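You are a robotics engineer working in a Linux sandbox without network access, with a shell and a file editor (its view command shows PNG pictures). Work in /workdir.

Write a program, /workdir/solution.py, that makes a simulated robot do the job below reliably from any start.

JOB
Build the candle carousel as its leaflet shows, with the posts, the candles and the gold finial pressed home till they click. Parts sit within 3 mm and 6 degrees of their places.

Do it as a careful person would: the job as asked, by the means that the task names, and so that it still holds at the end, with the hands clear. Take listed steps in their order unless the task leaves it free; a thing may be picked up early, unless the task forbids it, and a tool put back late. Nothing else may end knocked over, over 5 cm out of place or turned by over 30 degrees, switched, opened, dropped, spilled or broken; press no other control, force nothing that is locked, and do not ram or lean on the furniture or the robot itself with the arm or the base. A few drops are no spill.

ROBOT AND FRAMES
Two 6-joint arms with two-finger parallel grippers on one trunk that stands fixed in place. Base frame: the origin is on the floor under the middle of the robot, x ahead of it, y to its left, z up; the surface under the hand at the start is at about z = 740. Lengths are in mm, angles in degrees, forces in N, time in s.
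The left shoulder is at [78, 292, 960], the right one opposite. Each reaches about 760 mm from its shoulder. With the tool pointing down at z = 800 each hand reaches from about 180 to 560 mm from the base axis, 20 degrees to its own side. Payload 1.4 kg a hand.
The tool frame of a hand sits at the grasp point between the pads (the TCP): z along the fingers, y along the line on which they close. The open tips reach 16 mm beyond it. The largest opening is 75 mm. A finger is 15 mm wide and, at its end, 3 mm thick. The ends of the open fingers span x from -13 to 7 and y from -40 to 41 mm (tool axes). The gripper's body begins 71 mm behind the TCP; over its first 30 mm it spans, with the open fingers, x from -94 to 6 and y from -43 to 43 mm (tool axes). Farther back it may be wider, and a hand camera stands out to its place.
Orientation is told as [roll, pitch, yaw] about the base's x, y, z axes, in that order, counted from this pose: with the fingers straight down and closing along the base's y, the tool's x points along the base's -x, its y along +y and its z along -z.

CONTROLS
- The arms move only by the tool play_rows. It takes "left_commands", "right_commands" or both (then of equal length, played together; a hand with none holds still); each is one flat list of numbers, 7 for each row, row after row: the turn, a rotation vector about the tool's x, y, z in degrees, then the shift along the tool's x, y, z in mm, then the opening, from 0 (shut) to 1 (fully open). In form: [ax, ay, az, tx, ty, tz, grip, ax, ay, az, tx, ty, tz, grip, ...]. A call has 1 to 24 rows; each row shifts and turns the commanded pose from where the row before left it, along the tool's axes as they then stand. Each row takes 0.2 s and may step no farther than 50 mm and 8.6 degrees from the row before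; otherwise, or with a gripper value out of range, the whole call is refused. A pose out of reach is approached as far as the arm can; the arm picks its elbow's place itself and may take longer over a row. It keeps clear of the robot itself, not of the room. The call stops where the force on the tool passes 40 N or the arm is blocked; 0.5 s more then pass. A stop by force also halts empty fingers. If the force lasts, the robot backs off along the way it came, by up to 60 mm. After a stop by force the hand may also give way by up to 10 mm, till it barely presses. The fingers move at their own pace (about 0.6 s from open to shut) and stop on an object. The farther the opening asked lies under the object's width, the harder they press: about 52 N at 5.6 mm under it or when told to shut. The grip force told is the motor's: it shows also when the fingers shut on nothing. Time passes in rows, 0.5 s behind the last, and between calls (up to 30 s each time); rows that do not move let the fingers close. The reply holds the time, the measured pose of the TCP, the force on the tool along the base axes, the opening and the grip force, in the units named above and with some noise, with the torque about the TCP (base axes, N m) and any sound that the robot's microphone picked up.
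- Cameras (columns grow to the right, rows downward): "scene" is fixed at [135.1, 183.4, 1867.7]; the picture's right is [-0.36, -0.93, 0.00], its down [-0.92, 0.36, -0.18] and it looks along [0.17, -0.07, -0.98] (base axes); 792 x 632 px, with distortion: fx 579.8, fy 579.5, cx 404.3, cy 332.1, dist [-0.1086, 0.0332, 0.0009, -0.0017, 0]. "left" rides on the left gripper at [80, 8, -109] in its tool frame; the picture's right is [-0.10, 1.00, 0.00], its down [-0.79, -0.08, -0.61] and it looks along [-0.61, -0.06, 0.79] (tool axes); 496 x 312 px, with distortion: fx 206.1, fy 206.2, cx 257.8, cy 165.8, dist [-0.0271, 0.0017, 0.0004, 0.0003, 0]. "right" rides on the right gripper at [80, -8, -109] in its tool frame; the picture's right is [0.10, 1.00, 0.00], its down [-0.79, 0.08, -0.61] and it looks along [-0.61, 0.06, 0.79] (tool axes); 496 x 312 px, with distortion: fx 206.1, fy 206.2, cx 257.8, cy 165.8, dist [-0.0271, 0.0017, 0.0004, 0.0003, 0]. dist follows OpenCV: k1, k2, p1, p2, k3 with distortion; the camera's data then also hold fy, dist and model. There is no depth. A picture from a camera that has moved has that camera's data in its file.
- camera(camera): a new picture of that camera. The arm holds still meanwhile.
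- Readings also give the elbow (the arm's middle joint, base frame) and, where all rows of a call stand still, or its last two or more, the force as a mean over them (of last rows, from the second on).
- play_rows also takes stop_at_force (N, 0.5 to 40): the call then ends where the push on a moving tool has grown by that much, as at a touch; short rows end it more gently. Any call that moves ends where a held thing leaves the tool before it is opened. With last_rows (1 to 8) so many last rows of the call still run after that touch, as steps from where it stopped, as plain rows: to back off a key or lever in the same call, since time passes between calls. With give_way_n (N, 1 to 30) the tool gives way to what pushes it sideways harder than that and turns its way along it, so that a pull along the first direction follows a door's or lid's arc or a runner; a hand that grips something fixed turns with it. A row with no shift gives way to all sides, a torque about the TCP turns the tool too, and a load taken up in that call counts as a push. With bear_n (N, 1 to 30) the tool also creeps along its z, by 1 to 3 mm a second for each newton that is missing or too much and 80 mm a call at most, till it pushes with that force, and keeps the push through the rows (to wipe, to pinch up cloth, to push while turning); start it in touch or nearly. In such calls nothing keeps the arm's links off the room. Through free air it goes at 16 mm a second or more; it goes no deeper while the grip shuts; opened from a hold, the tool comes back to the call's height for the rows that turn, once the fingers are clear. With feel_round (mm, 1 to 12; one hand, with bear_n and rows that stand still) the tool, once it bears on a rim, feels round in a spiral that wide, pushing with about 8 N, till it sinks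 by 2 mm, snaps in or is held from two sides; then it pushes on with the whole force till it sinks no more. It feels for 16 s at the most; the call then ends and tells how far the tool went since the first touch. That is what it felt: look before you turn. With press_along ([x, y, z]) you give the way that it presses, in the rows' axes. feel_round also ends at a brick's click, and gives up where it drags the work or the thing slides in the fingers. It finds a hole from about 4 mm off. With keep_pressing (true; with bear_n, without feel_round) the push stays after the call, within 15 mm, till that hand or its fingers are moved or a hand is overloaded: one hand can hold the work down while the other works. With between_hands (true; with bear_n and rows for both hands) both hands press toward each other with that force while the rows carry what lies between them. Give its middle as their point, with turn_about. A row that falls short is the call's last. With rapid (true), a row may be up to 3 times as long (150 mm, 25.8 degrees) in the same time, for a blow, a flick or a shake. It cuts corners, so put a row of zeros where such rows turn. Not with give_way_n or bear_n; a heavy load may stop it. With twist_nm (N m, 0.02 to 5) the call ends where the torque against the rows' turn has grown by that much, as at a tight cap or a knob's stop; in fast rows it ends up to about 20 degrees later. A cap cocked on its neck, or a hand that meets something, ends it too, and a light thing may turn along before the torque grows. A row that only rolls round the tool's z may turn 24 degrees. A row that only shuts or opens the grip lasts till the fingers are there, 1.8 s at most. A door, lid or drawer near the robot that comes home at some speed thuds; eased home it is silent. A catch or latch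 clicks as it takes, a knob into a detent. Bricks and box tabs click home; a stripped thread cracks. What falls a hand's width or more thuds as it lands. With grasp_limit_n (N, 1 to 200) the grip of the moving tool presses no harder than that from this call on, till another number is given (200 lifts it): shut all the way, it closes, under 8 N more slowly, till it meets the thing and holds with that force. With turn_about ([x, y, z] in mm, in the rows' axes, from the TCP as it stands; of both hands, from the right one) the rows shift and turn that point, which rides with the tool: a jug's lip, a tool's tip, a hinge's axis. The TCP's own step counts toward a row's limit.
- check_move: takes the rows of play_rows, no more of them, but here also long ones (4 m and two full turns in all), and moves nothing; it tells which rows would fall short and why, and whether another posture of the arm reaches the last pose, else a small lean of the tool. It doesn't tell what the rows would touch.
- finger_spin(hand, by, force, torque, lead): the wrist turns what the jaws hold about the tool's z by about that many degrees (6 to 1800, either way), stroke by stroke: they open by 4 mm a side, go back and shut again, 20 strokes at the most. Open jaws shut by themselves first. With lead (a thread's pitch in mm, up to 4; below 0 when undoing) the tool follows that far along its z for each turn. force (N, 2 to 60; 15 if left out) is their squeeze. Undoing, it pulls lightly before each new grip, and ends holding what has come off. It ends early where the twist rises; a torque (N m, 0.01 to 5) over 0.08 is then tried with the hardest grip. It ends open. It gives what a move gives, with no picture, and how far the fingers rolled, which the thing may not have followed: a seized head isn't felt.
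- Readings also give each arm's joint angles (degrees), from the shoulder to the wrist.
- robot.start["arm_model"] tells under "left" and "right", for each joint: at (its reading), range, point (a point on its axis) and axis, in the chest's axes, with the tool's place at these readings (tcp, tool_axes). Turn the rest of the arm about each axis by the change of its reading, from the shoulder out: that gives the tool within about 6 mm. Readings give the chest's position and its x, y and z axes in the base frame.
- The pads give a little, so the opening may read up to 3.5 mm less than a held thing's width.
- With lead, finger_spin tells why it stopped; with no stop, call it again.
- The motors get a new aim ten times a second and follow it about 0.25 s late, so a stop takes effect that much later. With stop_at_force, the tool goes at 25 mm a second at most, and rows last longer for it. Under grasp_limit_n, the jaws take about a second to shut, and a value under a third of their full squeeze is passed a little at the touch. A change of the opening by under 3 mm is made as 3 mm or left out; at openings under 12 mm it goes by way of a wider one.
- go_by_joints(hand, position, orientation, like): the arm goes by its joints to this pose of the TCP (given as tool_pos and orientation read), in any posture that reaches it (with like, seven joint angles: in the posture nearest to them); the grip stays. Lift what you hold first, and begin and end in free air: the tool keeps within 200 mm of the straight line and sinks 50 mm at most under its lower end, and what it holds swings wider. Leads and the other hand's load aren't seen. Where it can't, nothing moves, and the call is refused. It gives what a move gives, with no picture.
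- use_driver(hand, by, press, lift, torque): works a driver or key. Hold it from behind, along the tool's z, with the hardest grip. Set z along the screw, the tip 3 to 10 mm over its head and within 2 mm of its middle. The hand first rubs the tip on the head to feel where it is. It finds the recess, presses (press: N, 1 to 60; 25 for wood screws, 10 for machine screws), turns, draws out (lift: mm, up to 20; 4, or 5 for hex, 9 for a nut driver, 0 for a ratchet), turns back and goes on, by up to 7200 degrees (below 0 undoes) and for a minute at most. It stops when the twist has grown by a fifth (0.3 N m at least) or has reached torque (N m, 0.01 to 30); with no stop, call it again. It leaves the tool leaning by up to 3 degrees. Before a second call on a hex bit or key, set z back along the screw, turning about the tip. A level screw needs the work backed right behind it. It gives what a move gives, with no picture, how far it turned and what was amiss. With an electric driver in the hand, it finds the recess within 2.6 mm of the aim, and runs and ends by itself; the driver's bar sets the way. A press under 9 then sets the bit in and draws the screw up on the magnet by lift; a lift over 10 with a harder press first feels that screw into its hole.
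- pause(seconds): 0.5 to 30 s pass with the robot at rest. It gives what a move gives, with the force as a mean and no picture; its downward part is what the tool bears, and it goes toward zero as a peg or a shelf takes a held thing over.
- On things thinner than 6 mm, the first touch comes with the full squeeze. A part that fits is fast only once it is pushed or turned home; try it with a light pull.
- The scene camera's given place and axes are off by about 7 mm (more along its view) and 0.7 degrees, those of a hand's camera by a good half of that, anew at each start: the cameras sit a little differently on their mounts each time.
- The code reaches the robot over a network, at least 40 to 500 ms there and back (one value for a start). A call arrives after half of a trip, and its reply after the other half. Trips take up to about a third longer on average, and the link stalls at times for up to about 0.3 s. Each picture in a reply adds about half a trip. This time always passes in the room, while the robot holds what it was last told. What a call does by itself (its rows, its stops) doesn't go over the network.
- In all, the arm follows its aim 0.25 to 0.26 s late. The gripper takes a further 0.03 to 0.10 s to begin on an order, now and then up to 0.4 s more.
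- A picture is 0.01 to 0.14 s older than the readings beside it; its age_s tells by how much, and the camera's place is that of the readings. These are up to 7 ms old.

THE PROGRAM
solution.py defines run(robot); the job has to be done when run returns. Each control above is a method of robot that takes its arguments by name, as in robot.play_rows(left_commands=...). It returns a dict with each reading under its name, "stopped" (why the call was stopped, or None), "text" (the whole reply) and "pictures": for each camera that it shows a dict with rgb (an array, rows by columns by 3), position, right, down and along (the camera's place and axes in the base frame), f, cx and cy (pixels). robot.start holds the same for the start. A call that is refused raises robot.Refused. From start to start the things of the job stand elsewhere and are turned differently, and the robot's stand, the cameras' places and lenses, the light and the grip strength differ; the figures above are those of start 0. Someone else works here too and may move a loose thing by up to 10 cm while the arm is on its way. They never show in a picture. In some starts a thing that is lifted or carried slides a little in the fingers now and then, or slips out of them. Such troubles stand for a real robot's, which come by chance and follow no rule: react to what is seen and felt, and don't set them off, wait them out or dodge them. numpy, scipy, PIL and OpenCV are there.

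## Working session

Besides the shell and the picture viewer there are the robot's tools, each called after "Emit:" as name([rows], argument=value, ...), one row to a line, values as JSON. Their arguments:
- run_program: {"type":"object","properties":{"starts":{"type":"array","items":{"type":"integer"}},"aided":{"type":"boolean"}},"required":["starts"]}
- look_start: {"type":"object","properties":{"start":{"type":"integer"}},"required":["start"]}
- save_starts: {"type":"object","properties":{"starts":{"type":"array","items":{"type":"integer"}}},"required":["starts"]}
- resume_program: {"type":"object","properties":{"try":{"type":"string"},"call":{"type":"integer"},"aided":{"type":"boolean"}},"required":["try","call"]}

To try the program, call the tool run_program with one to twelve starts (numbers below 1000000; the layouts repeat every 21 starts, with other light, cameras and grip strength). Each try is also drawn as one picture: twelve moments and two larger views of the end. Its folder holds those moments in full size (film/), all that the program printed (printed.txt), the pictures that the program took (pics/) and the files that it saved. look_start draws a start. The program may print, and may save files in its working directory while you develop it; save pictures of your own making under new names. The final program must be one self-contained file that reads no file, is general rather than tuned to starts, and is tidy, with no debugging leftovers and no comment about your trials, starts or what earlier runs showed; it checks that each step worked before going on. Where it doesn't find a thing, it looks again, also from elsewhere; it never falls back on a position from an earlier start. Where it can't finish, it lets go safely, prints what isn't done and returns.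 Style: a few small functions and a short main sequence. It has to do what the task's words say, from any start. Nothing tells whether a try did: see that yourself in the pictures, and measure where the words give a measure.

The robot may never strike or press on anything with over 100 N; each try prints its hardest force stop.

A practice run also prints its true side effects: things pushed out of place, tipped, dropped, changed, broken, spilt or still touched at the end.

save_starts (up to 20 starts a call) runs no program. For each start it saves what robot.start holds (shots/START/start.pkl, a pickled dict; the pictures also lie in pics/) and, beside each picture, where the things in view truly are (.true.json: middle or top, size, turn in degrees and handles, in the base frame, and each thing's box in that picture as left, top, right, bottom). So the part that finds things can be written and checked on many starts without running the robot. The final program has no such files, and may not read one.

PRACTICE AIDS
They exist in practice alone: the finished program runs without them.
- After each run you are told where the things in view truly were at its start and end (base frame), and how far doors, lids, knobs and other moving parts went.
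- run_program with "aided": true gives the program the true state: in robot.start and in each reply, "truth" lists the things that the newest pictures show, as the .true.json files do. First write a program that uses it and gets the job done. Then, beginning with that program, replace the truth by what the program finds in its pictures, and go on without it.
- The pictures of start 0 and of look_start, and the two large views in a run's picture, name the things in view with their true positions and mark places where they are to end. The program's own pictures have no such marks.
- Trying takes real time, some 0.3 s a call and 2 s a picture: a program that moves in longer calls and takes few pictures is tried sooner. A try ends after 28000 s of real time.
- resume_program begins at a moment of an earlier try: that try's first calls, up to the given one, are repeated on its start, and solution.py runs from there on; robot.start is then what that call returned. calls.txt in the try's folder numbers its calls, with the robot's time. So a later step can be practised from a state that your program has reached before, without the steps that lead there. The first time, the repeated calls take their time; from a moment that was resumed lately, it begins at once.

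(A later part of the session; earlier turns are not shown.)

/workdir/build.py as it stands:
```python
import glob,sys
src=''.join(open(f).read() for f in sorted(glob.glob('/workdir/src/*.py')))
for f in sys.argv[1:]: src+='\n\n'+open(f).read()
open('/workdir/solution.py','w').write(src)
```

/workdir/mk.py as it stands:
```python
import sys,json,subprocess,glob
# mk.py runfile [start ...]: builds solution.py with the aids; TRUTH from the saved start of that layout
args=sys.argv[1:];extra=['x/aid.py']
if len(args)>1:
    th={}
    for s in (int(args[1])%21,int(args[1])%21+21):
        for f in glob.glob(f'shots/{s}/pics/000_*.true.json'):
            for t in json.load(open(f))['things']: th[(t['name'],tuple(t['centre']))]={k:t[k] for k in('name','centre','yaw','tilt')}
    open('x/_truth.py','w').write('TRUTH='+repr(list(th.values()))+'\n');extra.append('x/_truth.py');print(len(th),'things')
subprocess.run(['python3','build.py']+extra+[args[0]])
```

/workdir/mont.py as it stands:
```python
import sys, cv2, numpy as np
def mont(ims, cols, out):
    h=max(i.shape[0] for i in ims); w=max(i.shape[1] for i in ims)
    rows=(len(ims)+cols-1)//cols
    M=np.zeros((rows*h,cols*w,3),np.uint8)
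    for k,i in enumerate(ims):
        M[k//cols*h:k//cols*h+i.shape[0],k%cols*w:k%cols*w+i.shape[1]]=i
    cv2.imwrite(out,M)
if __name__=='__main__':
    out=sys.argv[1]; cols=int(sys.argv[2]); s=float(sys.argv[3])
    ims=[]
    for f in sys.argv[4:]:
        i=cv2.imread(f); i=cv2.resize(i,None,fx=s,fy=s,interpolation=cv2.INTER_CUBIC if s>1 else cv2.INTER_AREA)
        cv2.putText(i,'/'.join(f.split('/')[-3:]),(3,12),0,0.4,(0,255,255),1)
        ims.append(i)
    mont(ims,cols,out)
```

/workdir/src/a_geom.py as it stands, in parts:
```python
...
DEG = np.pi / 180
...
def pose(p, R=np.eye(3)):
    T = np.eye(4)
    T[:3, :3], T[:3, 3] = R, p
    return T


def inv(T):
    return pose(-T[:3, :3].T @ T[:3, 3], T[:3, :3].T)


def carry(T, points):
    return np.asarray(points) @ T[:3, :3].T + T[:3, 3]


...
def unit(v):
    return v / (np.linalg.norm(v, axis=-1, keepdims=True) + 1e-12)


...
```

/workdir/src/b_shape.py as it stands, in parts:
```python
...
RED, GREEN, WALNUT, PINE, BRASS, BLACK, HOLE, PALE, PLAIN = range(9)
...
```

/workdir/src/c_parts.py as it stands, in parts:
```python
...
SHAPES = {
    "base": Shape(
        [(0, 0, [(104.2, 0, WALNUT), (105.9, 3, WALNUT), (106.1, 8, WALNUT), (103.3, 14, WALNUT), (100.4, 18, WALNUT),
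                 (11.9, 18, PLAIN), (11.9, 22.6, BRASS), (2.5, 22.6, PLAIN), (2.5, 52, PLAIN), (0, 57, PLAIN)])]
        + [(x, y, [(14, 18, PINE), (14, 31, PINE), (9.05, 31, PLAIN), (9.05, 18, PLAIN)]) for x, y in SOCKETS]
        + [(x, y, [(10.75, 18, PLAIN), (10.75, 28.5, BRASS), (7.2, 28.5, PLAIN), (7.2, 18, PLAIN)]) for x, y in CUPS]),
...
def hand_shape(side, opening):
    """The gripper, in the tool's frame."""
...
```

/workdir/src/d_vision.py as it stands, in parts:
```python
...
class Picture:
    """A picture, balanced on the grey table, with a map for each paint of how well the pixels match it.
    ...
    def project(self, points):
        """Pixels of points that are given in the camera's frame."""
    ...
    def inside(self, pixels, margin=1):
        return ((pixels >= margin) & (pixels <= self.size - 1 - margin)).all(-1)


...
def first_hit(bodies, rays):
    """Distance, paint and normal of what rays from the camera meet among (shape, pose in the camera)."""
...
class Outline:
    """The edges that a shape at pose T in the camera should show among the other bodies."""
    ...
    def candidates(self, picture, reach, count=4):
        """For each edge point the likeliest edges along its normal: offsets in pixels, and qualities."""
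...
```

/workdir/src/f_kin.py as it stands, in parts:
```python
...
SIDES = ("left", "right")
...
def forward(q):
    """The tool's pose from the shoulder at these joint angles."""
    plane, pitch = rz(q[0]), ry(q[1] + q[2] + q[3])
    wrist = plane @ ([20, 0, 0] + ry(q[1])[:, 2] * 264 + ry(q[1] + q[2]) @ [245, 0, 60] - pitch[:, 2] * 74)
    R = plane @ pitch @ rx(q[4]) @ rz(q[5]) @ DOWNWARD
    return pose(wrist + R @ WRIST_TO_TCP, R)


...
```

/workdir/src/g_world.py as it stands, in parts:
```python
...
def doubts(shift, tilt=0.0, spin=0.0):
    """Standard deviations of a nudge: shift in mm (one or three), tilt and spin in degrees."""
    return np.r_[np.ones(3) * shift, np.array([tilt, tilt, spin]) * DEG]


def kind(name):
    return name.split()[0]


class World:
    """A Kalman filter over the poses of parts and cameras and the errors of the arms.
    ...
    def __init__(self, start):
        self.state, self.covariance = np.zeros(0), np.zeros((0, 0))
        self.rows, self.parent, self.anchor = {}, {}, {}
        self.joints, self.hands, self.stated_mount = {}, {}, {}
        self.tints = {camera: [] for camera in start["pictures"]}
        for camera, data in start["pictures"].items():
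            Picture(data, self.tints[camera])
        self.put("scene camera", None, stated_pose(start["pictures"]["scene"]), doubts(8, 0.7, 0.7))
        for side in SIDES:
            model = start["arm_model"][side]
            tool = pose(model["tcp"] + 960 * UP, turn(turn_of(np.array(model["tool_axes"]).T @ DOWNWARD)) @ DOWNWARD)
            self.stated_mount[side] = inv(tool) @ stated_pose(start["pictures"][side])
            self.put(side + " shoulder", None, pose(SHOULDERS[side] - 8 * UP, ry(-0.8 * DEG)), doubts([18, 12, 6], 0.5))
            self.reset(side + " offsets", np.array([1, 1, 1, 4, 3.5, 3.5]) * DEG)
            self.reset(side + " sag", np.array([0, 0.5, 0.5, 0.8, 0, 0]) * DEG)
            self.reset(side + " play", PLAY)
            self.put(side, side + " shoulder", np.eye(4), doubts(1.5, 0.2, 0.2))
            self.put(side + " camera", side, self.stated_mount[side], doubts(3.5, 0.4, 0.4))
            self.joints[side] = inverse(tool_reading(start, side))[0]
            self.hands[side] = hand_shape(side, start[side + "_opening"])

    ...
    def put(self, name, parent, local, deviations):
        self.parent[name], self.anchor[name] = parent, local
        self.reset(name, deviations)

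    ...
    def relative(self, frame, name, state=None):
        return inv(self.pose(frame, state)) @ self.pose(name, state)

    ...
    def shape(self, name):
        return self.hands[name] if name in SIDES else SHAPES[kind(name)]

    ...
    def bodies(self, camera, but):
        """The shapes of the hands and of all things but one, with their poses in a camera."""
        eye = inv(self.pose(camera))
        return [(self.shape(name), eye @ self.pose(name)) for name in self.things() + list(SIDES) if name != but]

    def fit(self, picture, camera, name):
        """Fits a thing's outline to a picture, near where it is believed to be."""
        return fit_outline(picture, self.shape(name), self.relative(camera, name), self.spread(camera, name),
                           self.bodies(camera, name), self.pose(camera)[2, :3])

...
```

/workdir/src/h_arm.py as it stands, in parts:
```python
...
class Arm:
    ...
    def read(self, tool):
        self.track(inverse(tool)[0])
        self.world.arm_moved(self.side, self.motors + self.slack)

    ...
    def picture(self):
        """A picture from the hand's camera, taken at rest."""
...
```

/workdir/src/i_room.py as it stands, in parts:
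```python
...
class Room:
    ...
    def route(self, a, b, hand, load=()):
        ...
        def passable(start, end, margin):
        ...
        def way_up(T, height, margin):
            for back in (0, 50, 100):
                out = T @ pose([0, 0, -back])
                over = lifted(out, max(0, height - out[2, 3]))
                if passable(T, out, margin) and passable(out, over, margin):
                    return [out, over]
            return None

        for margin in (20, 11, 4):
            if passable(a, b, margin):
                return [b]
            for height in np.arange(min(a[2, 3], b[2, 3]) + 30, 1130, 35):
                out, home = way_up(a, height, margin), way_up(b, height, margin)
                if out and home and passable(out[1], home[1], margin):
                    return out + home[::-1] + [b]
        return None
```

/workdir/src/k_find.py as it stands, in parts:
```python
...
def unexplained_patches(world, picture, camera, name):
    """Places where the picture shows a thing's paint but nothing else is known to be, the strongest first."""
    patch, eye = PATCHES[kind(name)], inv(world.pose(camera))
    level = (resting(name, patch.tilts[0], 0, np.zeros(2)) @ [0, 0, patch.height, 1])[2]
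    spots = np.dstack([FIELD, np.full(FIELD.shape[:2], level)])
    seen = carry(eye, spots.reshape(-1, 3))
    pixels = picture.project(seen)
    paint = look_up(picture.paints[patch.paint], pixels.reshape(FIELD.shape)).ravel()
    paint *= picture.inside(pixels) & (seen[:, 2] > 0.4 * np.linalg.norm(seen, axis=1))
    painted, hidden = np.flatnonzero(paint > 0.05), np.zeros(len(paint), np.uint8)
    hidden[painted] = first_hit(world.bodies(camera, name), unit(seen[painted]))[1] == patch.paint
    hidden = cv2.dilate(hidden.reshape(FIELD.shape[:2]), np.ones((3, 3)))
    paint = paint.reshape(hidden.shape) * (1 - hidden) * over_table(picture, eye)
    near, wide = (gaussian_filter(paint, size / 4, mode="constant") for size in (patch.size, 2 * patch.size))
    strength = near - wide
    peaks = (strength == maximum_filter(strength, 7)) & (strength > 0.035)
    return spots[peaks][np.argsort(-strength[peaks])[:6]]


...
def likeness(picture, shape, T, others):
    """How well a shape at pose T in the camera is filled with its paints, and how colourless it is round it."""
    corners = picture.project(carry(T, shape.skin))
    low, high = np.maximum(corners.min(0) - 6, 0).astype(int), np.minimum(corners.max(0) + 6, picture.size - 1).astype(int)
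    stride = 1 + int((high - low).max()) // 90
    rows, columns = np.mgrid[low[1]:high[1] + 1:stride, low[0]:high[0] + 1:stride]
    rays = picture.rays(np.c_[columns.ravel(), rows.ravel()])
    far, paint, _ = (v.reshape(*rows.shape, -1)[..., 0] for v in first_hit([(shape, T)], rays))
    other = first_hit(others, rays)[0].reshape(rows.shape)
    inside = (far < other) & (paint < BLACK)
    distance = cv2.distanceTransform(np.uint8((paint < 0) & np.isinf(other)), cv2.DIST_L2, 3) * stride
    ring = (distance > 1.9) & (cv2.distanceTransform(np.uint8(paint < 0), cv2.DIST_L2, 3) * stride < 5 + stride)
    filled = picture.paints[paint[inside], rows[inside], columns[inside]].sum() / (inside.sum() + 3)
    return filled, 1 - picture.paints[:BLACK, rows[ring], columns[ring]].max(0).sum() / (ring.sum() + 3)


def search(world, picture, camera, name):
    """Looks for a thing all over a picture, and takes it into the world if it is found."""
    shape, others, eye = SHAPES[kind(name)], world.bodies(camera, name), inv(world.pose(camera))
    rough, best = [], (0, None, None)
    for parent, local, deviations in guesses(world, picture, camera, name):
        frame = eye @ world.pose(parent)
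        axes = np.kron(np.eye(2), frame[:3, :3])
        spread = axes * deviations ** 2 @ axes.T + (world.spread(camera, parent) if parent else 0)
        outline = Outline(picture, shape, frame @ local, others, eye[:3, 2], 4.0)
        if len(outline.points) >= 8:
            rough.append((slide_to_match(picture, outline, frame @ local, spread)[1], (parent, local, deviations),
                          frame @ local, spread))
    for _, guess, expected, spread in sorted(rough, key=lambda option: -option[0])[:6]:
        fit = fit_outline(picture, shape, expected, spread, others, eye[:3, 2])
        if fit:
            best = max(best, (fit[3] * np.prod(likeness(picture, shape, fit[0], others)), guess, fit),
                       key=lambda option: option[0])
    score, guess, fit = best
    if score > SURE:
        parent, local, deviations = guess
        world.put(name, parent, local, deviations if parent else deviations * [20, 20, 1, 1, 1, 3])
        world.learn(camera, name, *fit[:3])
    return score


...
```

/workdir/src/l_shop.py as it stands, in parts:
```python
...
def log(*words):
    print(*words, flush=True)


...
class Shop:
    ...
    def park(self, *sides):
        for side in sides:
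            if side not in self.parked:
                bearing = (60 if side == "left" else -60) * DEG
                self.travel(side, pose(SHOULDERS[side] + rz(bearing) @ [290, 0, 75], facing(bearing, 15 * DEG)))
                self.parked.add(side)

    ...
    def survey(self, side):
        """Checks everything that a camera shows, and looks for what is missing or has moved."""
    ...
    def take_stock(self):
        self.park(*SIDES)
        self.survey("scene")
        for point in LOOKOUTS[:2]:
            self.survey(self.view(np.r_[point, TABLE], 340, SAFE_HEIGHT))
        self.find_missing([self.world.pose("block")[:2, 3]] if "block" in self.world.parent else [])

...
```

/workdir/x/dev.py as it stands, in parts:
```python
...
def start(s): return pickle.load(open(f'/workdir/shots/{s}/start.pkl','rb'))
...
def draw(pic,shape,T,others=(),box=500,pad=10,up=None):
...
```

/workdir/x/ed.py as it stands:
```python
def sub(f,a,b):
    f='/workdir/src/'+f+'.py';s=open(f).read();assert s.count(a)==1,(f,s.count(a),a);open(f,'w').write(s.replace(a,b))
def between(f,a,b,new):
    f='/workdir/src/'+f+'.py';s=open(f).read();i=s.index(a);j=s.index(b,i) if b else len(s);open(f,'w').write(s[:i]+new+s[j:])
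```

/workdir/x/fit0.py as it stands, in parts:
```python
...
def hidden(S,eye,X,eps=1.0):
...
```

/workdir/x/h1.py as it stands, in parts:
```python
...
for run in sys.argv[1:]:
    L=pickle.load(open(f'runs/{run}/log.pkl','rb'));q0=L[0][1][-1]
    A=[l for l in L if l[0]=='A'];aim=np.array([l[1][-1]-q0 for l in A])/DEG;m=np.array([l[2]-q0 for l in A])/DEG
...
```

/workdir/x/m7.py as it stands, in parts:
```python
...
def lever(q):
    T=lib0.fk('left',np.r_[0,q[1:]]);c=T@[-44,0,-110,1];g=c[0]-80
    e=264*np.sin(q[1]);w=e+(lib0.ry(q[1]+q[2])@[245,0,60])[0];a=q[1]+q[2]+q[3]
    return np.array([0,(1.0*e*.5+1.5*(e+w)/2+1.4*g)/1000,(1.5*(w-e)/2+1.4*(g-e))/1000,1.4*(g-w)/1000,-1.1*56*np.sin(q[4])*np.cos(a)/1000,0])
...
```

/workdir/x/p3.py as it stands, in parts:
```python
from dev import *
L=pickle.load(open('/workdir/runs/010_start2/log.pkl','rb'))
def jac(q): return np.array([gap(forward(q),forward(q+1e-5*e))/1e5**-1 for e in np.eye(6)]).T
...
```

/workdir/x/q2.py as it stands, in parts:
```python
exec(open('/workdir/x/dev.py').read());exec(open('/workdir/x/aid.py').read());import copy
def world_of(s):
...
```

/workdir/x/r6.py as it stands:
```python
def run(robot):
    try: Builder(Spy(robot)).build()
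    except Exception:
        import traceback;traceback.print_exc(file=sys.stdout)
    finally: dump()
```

Emit:
run_program(starts=[2,3,5])

```text
start 2: the program ran to its end; ended at 35 s after 11 calls; force stops 0; side effects: none; picture: runs/013_start2/film.png
truly, at the start (base frame, mm): carousel base middle [489.0, 36.0, 768.0], turned -93.0 degrees; carousel turntable middle [562.0, 237.0, 829.0], turned -68.0 degrees; wooden fir tree middle [382.0, 192.0, 771.0], turned -48.0 degrees; wooden toadstool middle [385.0, 447.0, 763.0], turned -74.0 degrees; wooden toadstool middle [597.0, 373.0, 763.0], turned 144.0 degrees; green bridge middle [306.0, 27.0, 747.0], turned 107.0 degrees; carousel fan wheel middle [372.0, -201.0, 752.0], turned -33.0 degrees; turned post middle [596.0, -223.0, 818.0], turned -82.0 degrees; turned post middle [605.0, -282.0, 818.0], turned -82.0 degrees; red carousel candle middle [528.0, -172.0, 778.0], turned -82.0 degrees; red carousel candle middle [537.0, -232.0, 778.0], turned -82.0 degrees; red carousel candle middle [546.0, -291.0, 778.0], turned -82.0 degrees; red carousel candle middle [588.0, -164.0, 778.0], turned -82.0 degrees; gold finial middle [311.0, 339.0, 751.0], turned 166.0 degrees
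truly, at the end (base frame, mm): carousel base middle [489.0, 36.0, 768.0], turned -93.0 degrees; carousel turntable middle [562.0, 237.0, 829.0], turned -68.0 degrees; wooden fir tree middle [382.0, 192.0, 771.0], turned -48.0 degrees; wooden toadstool middle [385.0, 447.0, 763.0], turned -74.0 degrees; wooden toadstool middle [597.0, 373.0, 763.0], turned 144.0 degrees; green bridge middle [306.0, 27.0, 747.0], turned 107.0 degrees; carousel fan wheel middle [372.0, -201.0, 752.0], turned -33.0 degrees; turned post middle [596.0, -223.0, 818.0], turned -82.0 degrees; turned post middle [605.0, -282.0, 818.0], turned -82.0 degrees; red carousel candle middle [528.0, -172.0, 778.0], turned -82.0 degrees; red carousel candle middle [537.0, -232.0, 778.0], turned -82.0 degrees; red carousel candle middle [546.0, -291.0, 778.0], turned -82.0 degrees; red carousel candle middle [588.0, -164.0, 778.0], turned -82.0 degrees; gold finial middle [311.0, 339.0, 751.0], turned 166.0 degrees; drilled storage block middle [567.0, -227.0, 751.0], turned -82.0 degrees
   travel left 1 err [-0.94  1.2  -2.38] t 6.2 
   travel right 1 err [ 0.23 -1.22  2.44] t 9.4 
   survey scene 0 NEW base 0.73, NEW block 0.65, NEW fan 0.57, NEW turntable 0.50, NEW bridge 0.90, NEW toadstool 1 0.67, NEW toadstool 2 0.65, NEW tree 0.82, NEW finial 0.54, NEW post 1 0.22, NEW post 2 0.22, NEW candle 1 0.00, NEW candle 2 0.00, NEW candle 3 0.00, NEW candle 4 0.00
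   travel left 1 err [ 1.49 -1.18 -2.29] t 22.2 
   survey left 1 base 0.80, block 0.78, fan 0.66, turntable 0.54, bridge 0.96, toadstool 1 0.47, toadstool 2 0.70, tree 0.89, finial 0.71, NEW post 1 0.50, NEW post 2 0.64, NEW candle 1 0.56, NEW candle 2 0.54, NEW candle 3 0.43, NEW candle 4 0.00
   travel left 1 err [1.46 0.8  1.46] t 29.4 
   travel right 1 err [-1.12  0.15 -3.21] t 33.2 
   survey right 2 base 0.79, block 0.96, fan 0.86, turntable 0.52, bridge 0.99, toadstool 1 0.47, tree 0.82, post 1 0.68, candle 2 0.79, candle 3 0.69, NEW candle 4 0.94
   survey scene 3 base 0.76, block 0.95, fan 0.78, turntable 0.54, bridge 0.98, toadstool 1 0.83, toadstool 2 0.83, tree 0.84, finial 0.68, post 1 0.40, post 2 0.51, candle 1 0.60, candle 2 0.50, candle 3 0.40, candle 4 0.00, RE candle 4 0.00
Traceback (most recent call last):
  File "solution.py", line 1662, in run
    try: Builder(Spy(robot)).build()
         ~~~~~~~~~~~~~~~~~~~~~~~~~^^
  File "solution.py", line 1619, in build
    self.mount_one(todo, parent, seats)
    ~~~~~~~~~~~~~~^^^^^^^^^^^^^^^^^^^^^
  File "solution.py", line 1587, in mount_one
    log(name, grip and '%.0f %s %d' % grip[:3], 't', self.robot.last['t'])
                                                     ~~~~~~~~~~~~~~~^^^^^
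KeyError: 't'

start 3: the program ran to its end; ended at 166 s after 53 calls; force stops 0; side effects: none; picture: runs/013_start3/film.png
truly, at the start (base frame, mm): carousel base middle [451.0, -2.0, 768.0], turned -87.0 degrees; carousel turntable middle [463.0, 260.0, 829.0], turned -101.0 degrees; wooden fir tree middle [464.0, 156.0, 771.0], turned 149.0 degrees; wooden toadstool middle [265.0, 329.0, 763.0], turned 45.0 degrees; wooden toadstool middle [360.0, 243.0, 763.0], turned -159.0 degrees; green bridge middle [279.0, 70.0, 747.0], turned 70.0 degrees; carousel fan wheel middle [367.0, -321.0, 752.0], turned -177.0 degrees; turned post middle [577.0, -229.0, 818.0], turned -93.0 degrees; turned post middle [573.0, -289.0, 818.0], turned -93.0 degrees; red carousel candle middle [520.0, -166.0, 778.0], turned -93.0 degrees; red carousel candle middle [517.0, -226.0, 778.0], turned -93.0 degrees; red carousel candle middle [513.0, -285.0, 778.0], turned -93.0 degrees; red carousel candle middle [580.0, -169.0, 778.0], turned -93.0 degrees; gold finial middle [232.0, 249.0, 751.0], turned -168.0 degrees; drilled storage block middle [547.0, -227.0, 751.0], turned -93.0 degrees
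truly, at the end (base frame, mm): carousel base middle [451.0, -2.0, 768.0], turned -87.0 degrees; carousel turntable middle [463.0, 260.0, 829.0], turned -101.0 degrees; wooden fir tree middle [464.0, 156.0, 771.0], turned 149.0 degrees; green bridge middle [279.0, 70.0, 747.0], turned 70.0 degrees; carousel fan wheel middle [367.0, -321.0, 752.0], turned -177.0 degrees; turned post middle [577.0, -229.0, 818.0], turned -93.0 degrees; turned post middle [573.0, -289.0, 818.0], turned -93.0 degrees; red carousel candle middle [520.0, -166.0, 778.0], turned -93.0 degrees; red carousel candle middle [517.0, -226.0, 778.0], turned -93.0 degrees; red carousel candle middle [513.0, -285.0, 778.0], turned -93.0 degrees; red carousel candle middle [580.0, -169.0, 778.0], turned -93.0 degrees; gold finial middle [232.0, 249.0, 751.0], turned -168.0 degrees; drilled storage block middle [547.0, -227.0, 751.0], turned -93.0 degrees
.84, block 0.85, post 1 0.76, post 2 0.75, candle 1 0.50, candle 2 0.79, candle 3 0.75, candle 4 0.83, NEW finial 0.00
   travel right 1 err [-0.31 -0.15  0.86] t 117.3 
   survey right 12 base 0.85, turntable 0.53, bridge 0.99, toadstool 1 0.62, tree 0.83, NEW finial 0.30
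   survey scene 13 base 0.00, block 0.00, fan 0.03, bridge 0.45, post 1 0.00, post 2 0.02, candle 1 0.00, candle 2 0.00, candle 3 0.00, candle 4 0.00, RE base 0.01, RE block 0.02, RE fan 0.01, NEW finial 0.07
   travel right 1 err [-1.61 -0.   -1.09] t 126.6 
   travel left 1 err [-2.01 -0.91 -0.06] t 130.4 
   survey left 14 base 0.76, block 0.94, fan 0.59, turntable 0.60, bridge 0.99, toadstool 1 0.81, tree 0.74, post 1 0.67, post 2 0.71, candle 1 0.72, candle 2 0.75, candle 3 0.71, candle 4 0.79, NEW finial 0.00
   travel left 1 err [-0.36  0.37 -0.41] t 135.7 
   travel right 1 err [-0.55 -0.02  0.06] t 139.7 
   survey right 15 base 0.83, block 0.97, fan 0.89, turntable 0.60, bridge 0.99, toadstool 1 0.39, tree 0.71, post 1 0.79, post 2 0.74, candle 1 0.78, candle 2 0.83, candle 3 0.83, candle 4 0.69, RE toadstool 1 0.00, NEW finial 0.00
   travel right 1 err [-0.5  -0.19 -0.11] t 145.4 
   travel left 1 err [-0.13 -1.14 -0.71] t 148.2 
   survey left 16 base 0.82, turntable 0.60, toadstool 1 0.76, tree 0.79, NEW finial 0.24
   travel left 1 err [-0.82 -0.52 -0.89] t 153.1 
   survey left 17 base 0.72, block 0.96, fan 0.78, turntable 0.59, bridge 0.99, toadstool 1 0.77, tree 0.79, post 1 0.63, post 2 0.56, candle 1 0.88, candle 2 0.84, candle 3 0.94, candle 4 0.80, NEW finial 0.00
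   travel left 1 err [-1.17  1.65 -0.93] t 156.7 
   survey left 18 base 0.78, block 0.96, fan 0.72, turntable 0.72, tree 0.76, post 1 0.71, post 2 0.63, candle 1 0.89, candle 2 0.82, candle 3 0.78, NEW finial 0.00
   travel left 1 err [ 0.31 -0.1   0.75] t 162.4 
   travel right 1 err [0.23 0.33 0.11] t 165.2 
   survey right 19 base 0.80, block 0.97, fan 0.84, post 1 0.76, candle 2 0.86, candle 3 0.82, candle 4 0.86, NEW finial 0.44
Traceback (most recent call last):
  File "solution.py", line 1662, in run
    try: Builder(Spy(robot)).build()
         ~~~~~~~~~~~~~~~~~~~~~~~~~^^
  File "solution.py", line 1619, in build
    self.mount_one(todo, parent, seats)
    ~~~~~~~~~~~~~~^^^^^^^^^^^^^^^^^^^^^
  File "solution.py", line 1587, in mount_one
    log(name, grip and '%.0f %s %d' % grip[:3], 't', self.robot.last['t'])
                                                     ~~~~~~~~~~~~~~~^^^^^
KeyError: 't'

start 5: the program ran to its end; ended at 35 s after 11 calls; force stops 0; side effects: none; picture: runs/013_start5/film.png
truly, at the start (base frame, mm): carousel base middle [457.0, 0.0, 768.0], turned 112.0 degrees; carousel turntable middle [310.0, 332.0, 829.0], turned 39.0 degrees; wooden fir tree middle [250.0, 209.0, 771.0], turned -13.0 degrees; wooden toadstool middle [492.0, 209.0, 763.0], turned -4.0 degrees; wooden toadstool middle [566.0, 231.0, 763.0], turned 109.0 degrees; green bridge middle [227.0, 41.0, 747.0], turned -84.0 degrees; carousel fan wheel middle [318.0, -373.0, 752.0], turned 81.0 degrees; turned post middle [529.0, -256.0, 818.0], turned -87.0 degrees; turned post middle [532.0, -316.0, 818.0], turned -87.0 degrees; red carousel candle middle [465.0, -200.0, 778.0], turned -87.0 degrees; red carousel candle middle [469.0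, -259.0, 778.0], turned -87.0 degrees; red carousel candle middle [472.0, -319.0, 778.0], turned -87.0 degrees; red carousel candle middle [525.0, -196.0, 778.0], turned -87.0 degrees; gold finial middle [310.0, 192.0, 751.0], turned -108.0 degrees; drilled storage block middle [499.0, -258.0, 751.0], turned -87.0 degrees
truly, at the end (base frame, mm): carousel base middle [457.0, 0.0, 768.0], turned 112.0 degrees; carousel turntable middle [310.0, 332.0, 829.0], turned 39.0 degrees; wooden fir tree middle [250.0, 209.0, 771.0], turned -13.0 degrees; wooden toadstool middle [492.0, 209.0, 763.0], turned -4.0 degrees; wooden toadstool middle [566.0, 231.0, 763.0], turned 109.0 degrees; green bridge middle [227.0, 41.0, 747.0], turned -84.0 degrees; carousel fan wheel middle [318.0, -373.0, 752.0], turned 81.0 degrees; turned post middle [529.0, -256.0, 818.0], turned -87.0 degrees; turned post middle [532.0, -316.0, 818.0], turned -87.0 degrees; red carousel candle middle [465.0, -200.0, 778.0], turned -87.0 degrees; red carousel candle middle [469.0, -259.0, 778.0], turned -87.0 degrees; red carousel candle middle [472.0, -319.0, 778.0], turned -87.0 degrees; red carousel candle middle [525.0, -196.0, 778.0], turned -87.0 degrees; gold finial middle [310.0, 192.0, 751.0], turned -108.0 degrees; drilled storage block middle [499.0, -258.0, 751.0], turned -87.0 degrees; carousel leaflet middle [756.0, -96.0, 873.0], turned -104.0 degrees
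   travel left 1 err [ 0.69  1.68 -2.16] t 6.2 
   travel right 1 err [-0.07  0.11 -2.77] t 9.6 
   survey scene 0 NEW base 0.52, NEW block 0.65, NEW fan 0.81, NEW turntable 0.62, NEW bridge 0.88, NEW toadstool 1 0.76, NEW toadstool 2 0.47, NEW tree 0.94, NEW finial 0.69, NEW post 1 0.34, NEW post 2 0.34, NEW candle 1 0.00, NEW candle 2 0.00, NEW candle 3 0.00, NEW candle 4 0.00
   travel left 1 err [-1.26  0.22 -0.57] t 22.9 
   survey left 1 base 0.62, block 0.83, fan 0.60, turntable 0.81, bridge 1.00, toadstool 1 0.78, finial 0.85, NEW post 1 0.65, NEW post 2 0.75, NEW candle 1 0.57, NEW candle 2 0.56, NEW candle 3 0.52, NEW candle 4 0.46
   travel left 1 err [-0.35  0.32 -1.16] t 30.5 
   travel right 1 err [0.48 0.54 0.07] t 34.3 
   survey right 2 base 0.56, block 0.99, toadstool 1 0.50, finial 0.92, post 1 0.83, post 2 0.79, candle 1 0.75, candle 2 0.82, candle 3 0.69, candle 4 0.69
   survey scene 3 base 0.59, block 0.93, fan 0.88, turntable 0.63, bridge 1.00, toadstool 1 0.92, tree 1.00, finial 0.88, post 1 0.59, post 2 0.42, candle 2 0.47, candle 3 0.47
Traceback (most recent call last):
  File "solution.py", line 1662, in run
    try: Builder(Spy(robot)).build()
         ~~~~~~~~~~~~~~~~~~~~~~~~~^^
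  File "solution.py", line 1619, in build
    self.mount_one(todo, parent, seats)
    ~~~~~~~~~~~~~~^^^^^^^^^^^^^^^^^^^^^
  File "solution.py", line 1587, in mount_one
    log(name, grip and '%.0f %s %d' % grip[:3], 't', self.robot.last['t'])
                                                     ~~~~~~~~~~~~~~~^^^^^
KeyError: 't'
```

```bash
cd /workdir && grep -n "survey" runs/013_start3/printed.txt | sed -e 's/\(post\|candle\) [0-9] [0-9.]*, //g' | cut -c1-260 | head -13; cat > x/show.py <<'E'
# show.py RUN idx[,idx...] [names] : logged pictures with the believed outlines
exec(open('/workdir/x/dev.py').read())
L=pickle.load(open(glob.glob(f'/workdir/runs/{sys.argv[1]}*/log.pkl')[0] if not os.path.isdir('/workdir/runs/'+sys.argv[1]) else f'/workdir/runs/{sys.argv[1]}/log.pkl','rb'));ims=[]
idx=[int(i) for i in sys.argv[2].split(',')];raw='raw' in sys.argv;only=[a for a in sys.argv[3:] if a!='raw']
for i in idx:
    e=L[i];P=Picture(e['pic'],list(e['tints']));eye=inv(e['cam']);B={n:(hand_shape(n,round(e['opening'][n]*2)/2) if n in SIDES else SHAPES[kind(n)],eye@T) for n,T in e['poses'].items()}
    W_=900 if len(idx)<=4 else 620;x0,y0,x1,y1=0,0,*P.size
    if only:
        u=np.vstack([P.project(carry(B[n][1],B[n][0].extent)) for n in only if n in B]);x0,y0=np.maximum(u.min(0).astype(int)-25,0);x1,y1=np.minimum(u.max(0).astype(int)+25,P.size)
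    s=min(W_/(x1-x0),W_*.64/(y1-y0));im=cv2.resize(np.ascontiguousarray(e['pic']['rgb'][y0:y1,x0:x1,::-1]),None,fx=s,fy=s,interpolation=cv2.INTER_CUBIC)
    for n,(sh,T) in ({} if raw else B).items():
        o=Outline(P,sh,T,[b for m,b in B.items() if m!=n],eye[:3,2])
        if not len(o.points): continue
        d,q=o.candidates(P,2);ok=((abs(d)<.7)&(q>.2)).any(1)
        for p,k in zip(o.pixels,ok): cv2.circle(im,tuple((((p-[x0,y0]+.5)*s-.5)*16).astype(int)),14,(255,255,0) if k else (255,0,255),-1,cv2.LINE_AA,4)
    if e['side']!='scene': im=cv2.rotate(im,cv2.ROTATE_180)
    cv2.putText(im,f"{i} {e['side']}",(4,16),0,.55,(0,0,255),2);ims.append(im)
c=2 if len(ims)<=4 else 3;h=max(i.shape[0] for i in ims);w=max(i.shape[1] for i in ims);c=max(c,min(len(ims),1860//w));c=min(c,len(ims))
out=np.zeros((h*-(-len(ims)//c),w*c,3),np.uint8)
for k,im in enumerate(ims): out[k//c*h:k//c*h+im.shape[0],k%c*w:k%c*w+im.shape[1]]=im
cv2.imwrite('/workdir/v/s.png',out)
E
python3 x/show.py 013_start3 0,1,12,19
```

```text
3:   survey scene 0 NEW base 0.01, NEW block 0.02, NEW fan 0.01, NEW turntable 0.01, NEW bridge 0.00, NEW toadstool 1 0.03, NEW toadstool 2 0.03, NEW tree 0.02, NEW finial 0.11, NEW NEW NEW NEW NEW NEW candle 4 0.00
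5:   survey left 1 NEW base 0.35, NEW block 0.34, NEW fan 0.41, NEW turntable 0.49, NEW bridge 0.93, NEW toadstool 1 0.64, NEW toadstool 2 0.22, NEW tree 0.68, NEW finial 0.11, NEW NEW NEW NEW NEW NEW candle 4 0.00
8:   survey right 2 fan 0.90, turntable 0.54, bridge 0.99, toadstool 1 0.45, tree 0.75, NEW base 0.80, NEW block 0.65, NEW toadstool 2 0.53, NEW finial 0.17, NEW NEW NEW NEW NEW NEW candle 4 0.67
10:   survey right 3 base 0.82, block 0.96, fan 0.91, turntable 0.43, toadstool 2 0.73, tree 0.86, RE turntable 0.35, NEW finial 0.00
13:   survey left 4 base 0.74, block 0.96, fan 0.65, turntable 0.60, bridge 0.98, toadstool 1 0.81, tree 0.74, NEW finial 0.00
16:   survey right 5 base 0.83, block 0.96, fan 0.90, turntable 0.57, bridge 0.98, toadstool 1 0.45, toadstool 2 0.77, tree 0.74, NEW finial 0.00
19:   survey left 6 base 0.83, turntable 0.60, toadstool 1 0.72, tree 0.85, NEW finial 0.26
21:   survey left 7 base 0.72, block 0.95, fan 0.81, turntable 0.60, bridge 0.99, toadstool 1 0.68, tree 0.77, RE NEW finial 0.00
23:   survey left 8 base 0.78, block 0.96, fan 0.72, turntable 0.72, tree 0.75, NEW finial 0.22
26:   survey right 9 base 0.83, block 0.97, fan 0.85, NEW finial 0.32
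29:   survey left 10 base 0.86, turntable 0.64, tree 0.83, NEW finial 0.17
32:   survey right 11 base 0.84, block 0.85, NEW finial 0.00
34:   survey right 12 base 0.85, turntable 0.53, bridge 0.99, toadstool 1 0.62, tree 0.83, NEW finial 0.30
```

View /workdir/v/s.png

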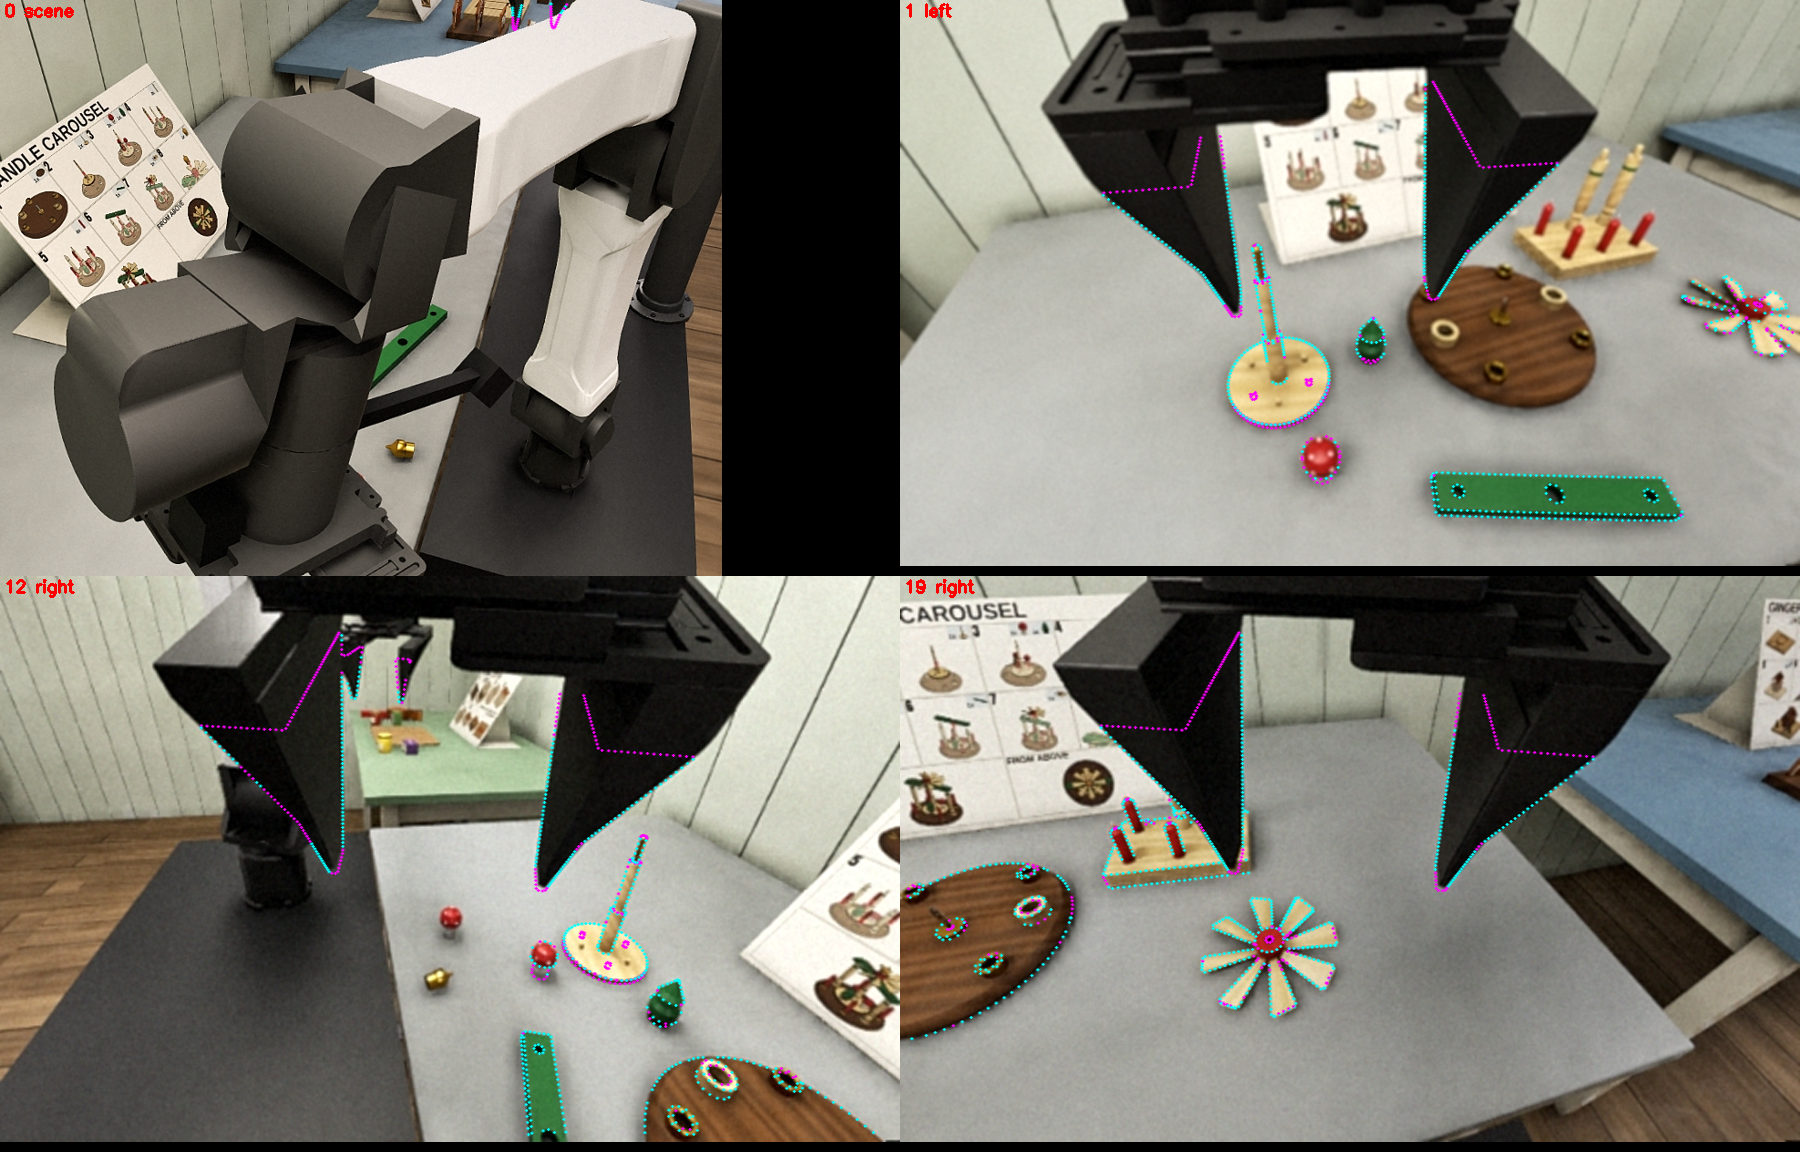

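```bash
cd /workdir && python3 - <<'E'
exec(open('/workdir/x/ed.py').read())
sub('k_find','''    hidden[painted] = first_hit(world.bodies(camera, name), unit(seen[painted]))[1] == patch.paint
''','''    far, known, _ = first_hit(world.bodies(camera, name), unit(seen[painted]))
    hidden[painted] = (known == patch.paint) | (far < np.linalg.norm(seen[painted], axis=1) + 8)
''')
sub('k_find','''        axes = np.kron(np.eye(2), frame[:3, :3])
        spread = axes * deviations ** 2 @ axes.T + (world.spread(camera, parent) if parent else 0)
''','''        axes, lever = np.kron(np.eye(2), frame[:3, :3]), np.eye(6)
        lever[:3, 3:] = np.cross(np.eye(3), frame[:3, :3] @ local[:3, 3]).T
        spread = axes * deviations ** 2 @ axes.T + lever @ doubted(parent) @ lever.T
''')
sub('k_find','''    rough, best = [], (0, None, None)
''','''    rough, best, doubted = [], (0, None, None), lru_cache(lambda parent: world.spread(camera, parent))
''')
sub('k_find','''    filled = picture.paints[paint[inside], rows[inside], columns[inside]].sum() / (inside.sum() + 3)
    return filled, 1 - picture.paints[:BLACK, rows[ring], columns[ring]].max(0).sum() / (ring.sum() + 3)
''','''    paints = picture.paints[:BLACK, rows, columns]
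    filled = (ALIKE[paint[inside]] * paints[:, inside].T).max(1, initial=0).sum() / (inside.sum() + 3)
    return filled, 1 - paints[:, ring].max(0, initial=0).sum() / (ring.sum() + 3)
''')
sub('k_find','''FIELD = ''','''ALIKE = np.eye(5)
ALIKE[BRASS, [WALNUT, PINE]] = ALIKE[PINE, BRASS] = 0.7
FIELD = ''')
sub('l_shop','bearing = (60 if side == "left" else -60) * DEG','bearing = (105 if side == "left" else -105) * DEG')
sub('l_shop','''    print(*words, flush=True)''','''    print(*words, flush=True, file=open('log.txt', 'a'))''')
sub('l_shop','''        self.park(*SIDES)
        self.survey("scene")
''','''        self.survey("scene")
        self.park(*SIDES)
        self.survey("scene")
''')
sub('m_work',"'t', self.robot.last['t'])","'t', max(a.reply['t'] for a in self.arms.values()))")
sub('i_room','''        for margin in (20, 11, 4):
            if passable(a, b, margin):
                return [b]
''','''        for margin in (20, 11, 4):
            if passable(a, b, margin):
                return [b]
''')
E
cat > x/d3.py <<'E'
# replay search on logged pictures: d3.py RUN idx name
exec(open('/workdir/x/dev.py').read());exec(open('/workdir/x/aid.py').read())
run=sys.argv[1];L=pickle.load(open(f'runs/{run}/log.pkl','rb'));n=sys.argv[3];ims=[]
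for i in map(int,sys.argv[2].split(',')):
    e=L[i];W=World(start(0));P=Picture(e['pic'],list(e['tints']));cam='scene camera';W.put(cam,None,e['cam'],doubts(1,.2,.2))
    for m,T in e['poses'].items():
        if m in SIDES: W.put(m,None,inv(forward(W.joints[m]))@T,doubts(0));W.put(m,None,T,doubts(0))
        elif m!=n: W.put(m,None,T,doubts(.5))
    W.bodies=lambda c,b:[(hand_shape(m,round(e['opening'][m])) if m in SIDES else SHAPES[kind(m)],inv(e['cam'])@T) for m,T in e['poses'].items() if m!=n]
    sp=unexplained_patches(W,P,cam,n);sc=search(W,P,cam,n);print(i,sp[:,:2].tolist(),'%.2f'%sc,W.pose(n)[:3,2:].T if n in W.parent else '')
    if n in W.parent:
        T=W.relative(cam,n);print('   ',W.fit(P,cam,n)[3],likeness(P,W.shape(n),T,W.bodies(0,0)));ims.append(draw(P,W.shape(n),T,W.bodies(0,0),250))
if ims: cv2.imwrite('v/s.png',np.hstack([np.pad(im,((0,260-im.shape[0]),(0,5),(0,0))) for im in ims]))
E
python3 x/d3.py 013_start3 6,8,9,12,16,19 finial
```

```text
6 [[382.0, 684.0], [338.0, 684.0], [418.0, 684.0], [422.0, 712.0], [190.0, 676.0]] 0.07 
8 [[694.0, -120.0]] 0.17 
9 [[694.0, -96.0]] 0.13 
12 [[238.0, 240.0], [218.0, 688.0], [314.0, 668.0]] 0.40 [[ -0.83  -0.55   0.12]
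 [251.35 252.79 749.14]]
    0.5714285714285714 (np.float64(0.7049780820406251), np.float64(0.9905823318536531))
16 [[358.0, 688.0], [414.0, 708.0], [406.0, 684.0], [290.0, 684.0], [194.0, 708.0], [182.0, 676.0]] 0.06 
19 [[694.0, -96.0]] 0.12 
```

```bash
cd /workdir && python3 mk.py x/r6.py && python3 -c "import solution"
```

```text
(no output)
```

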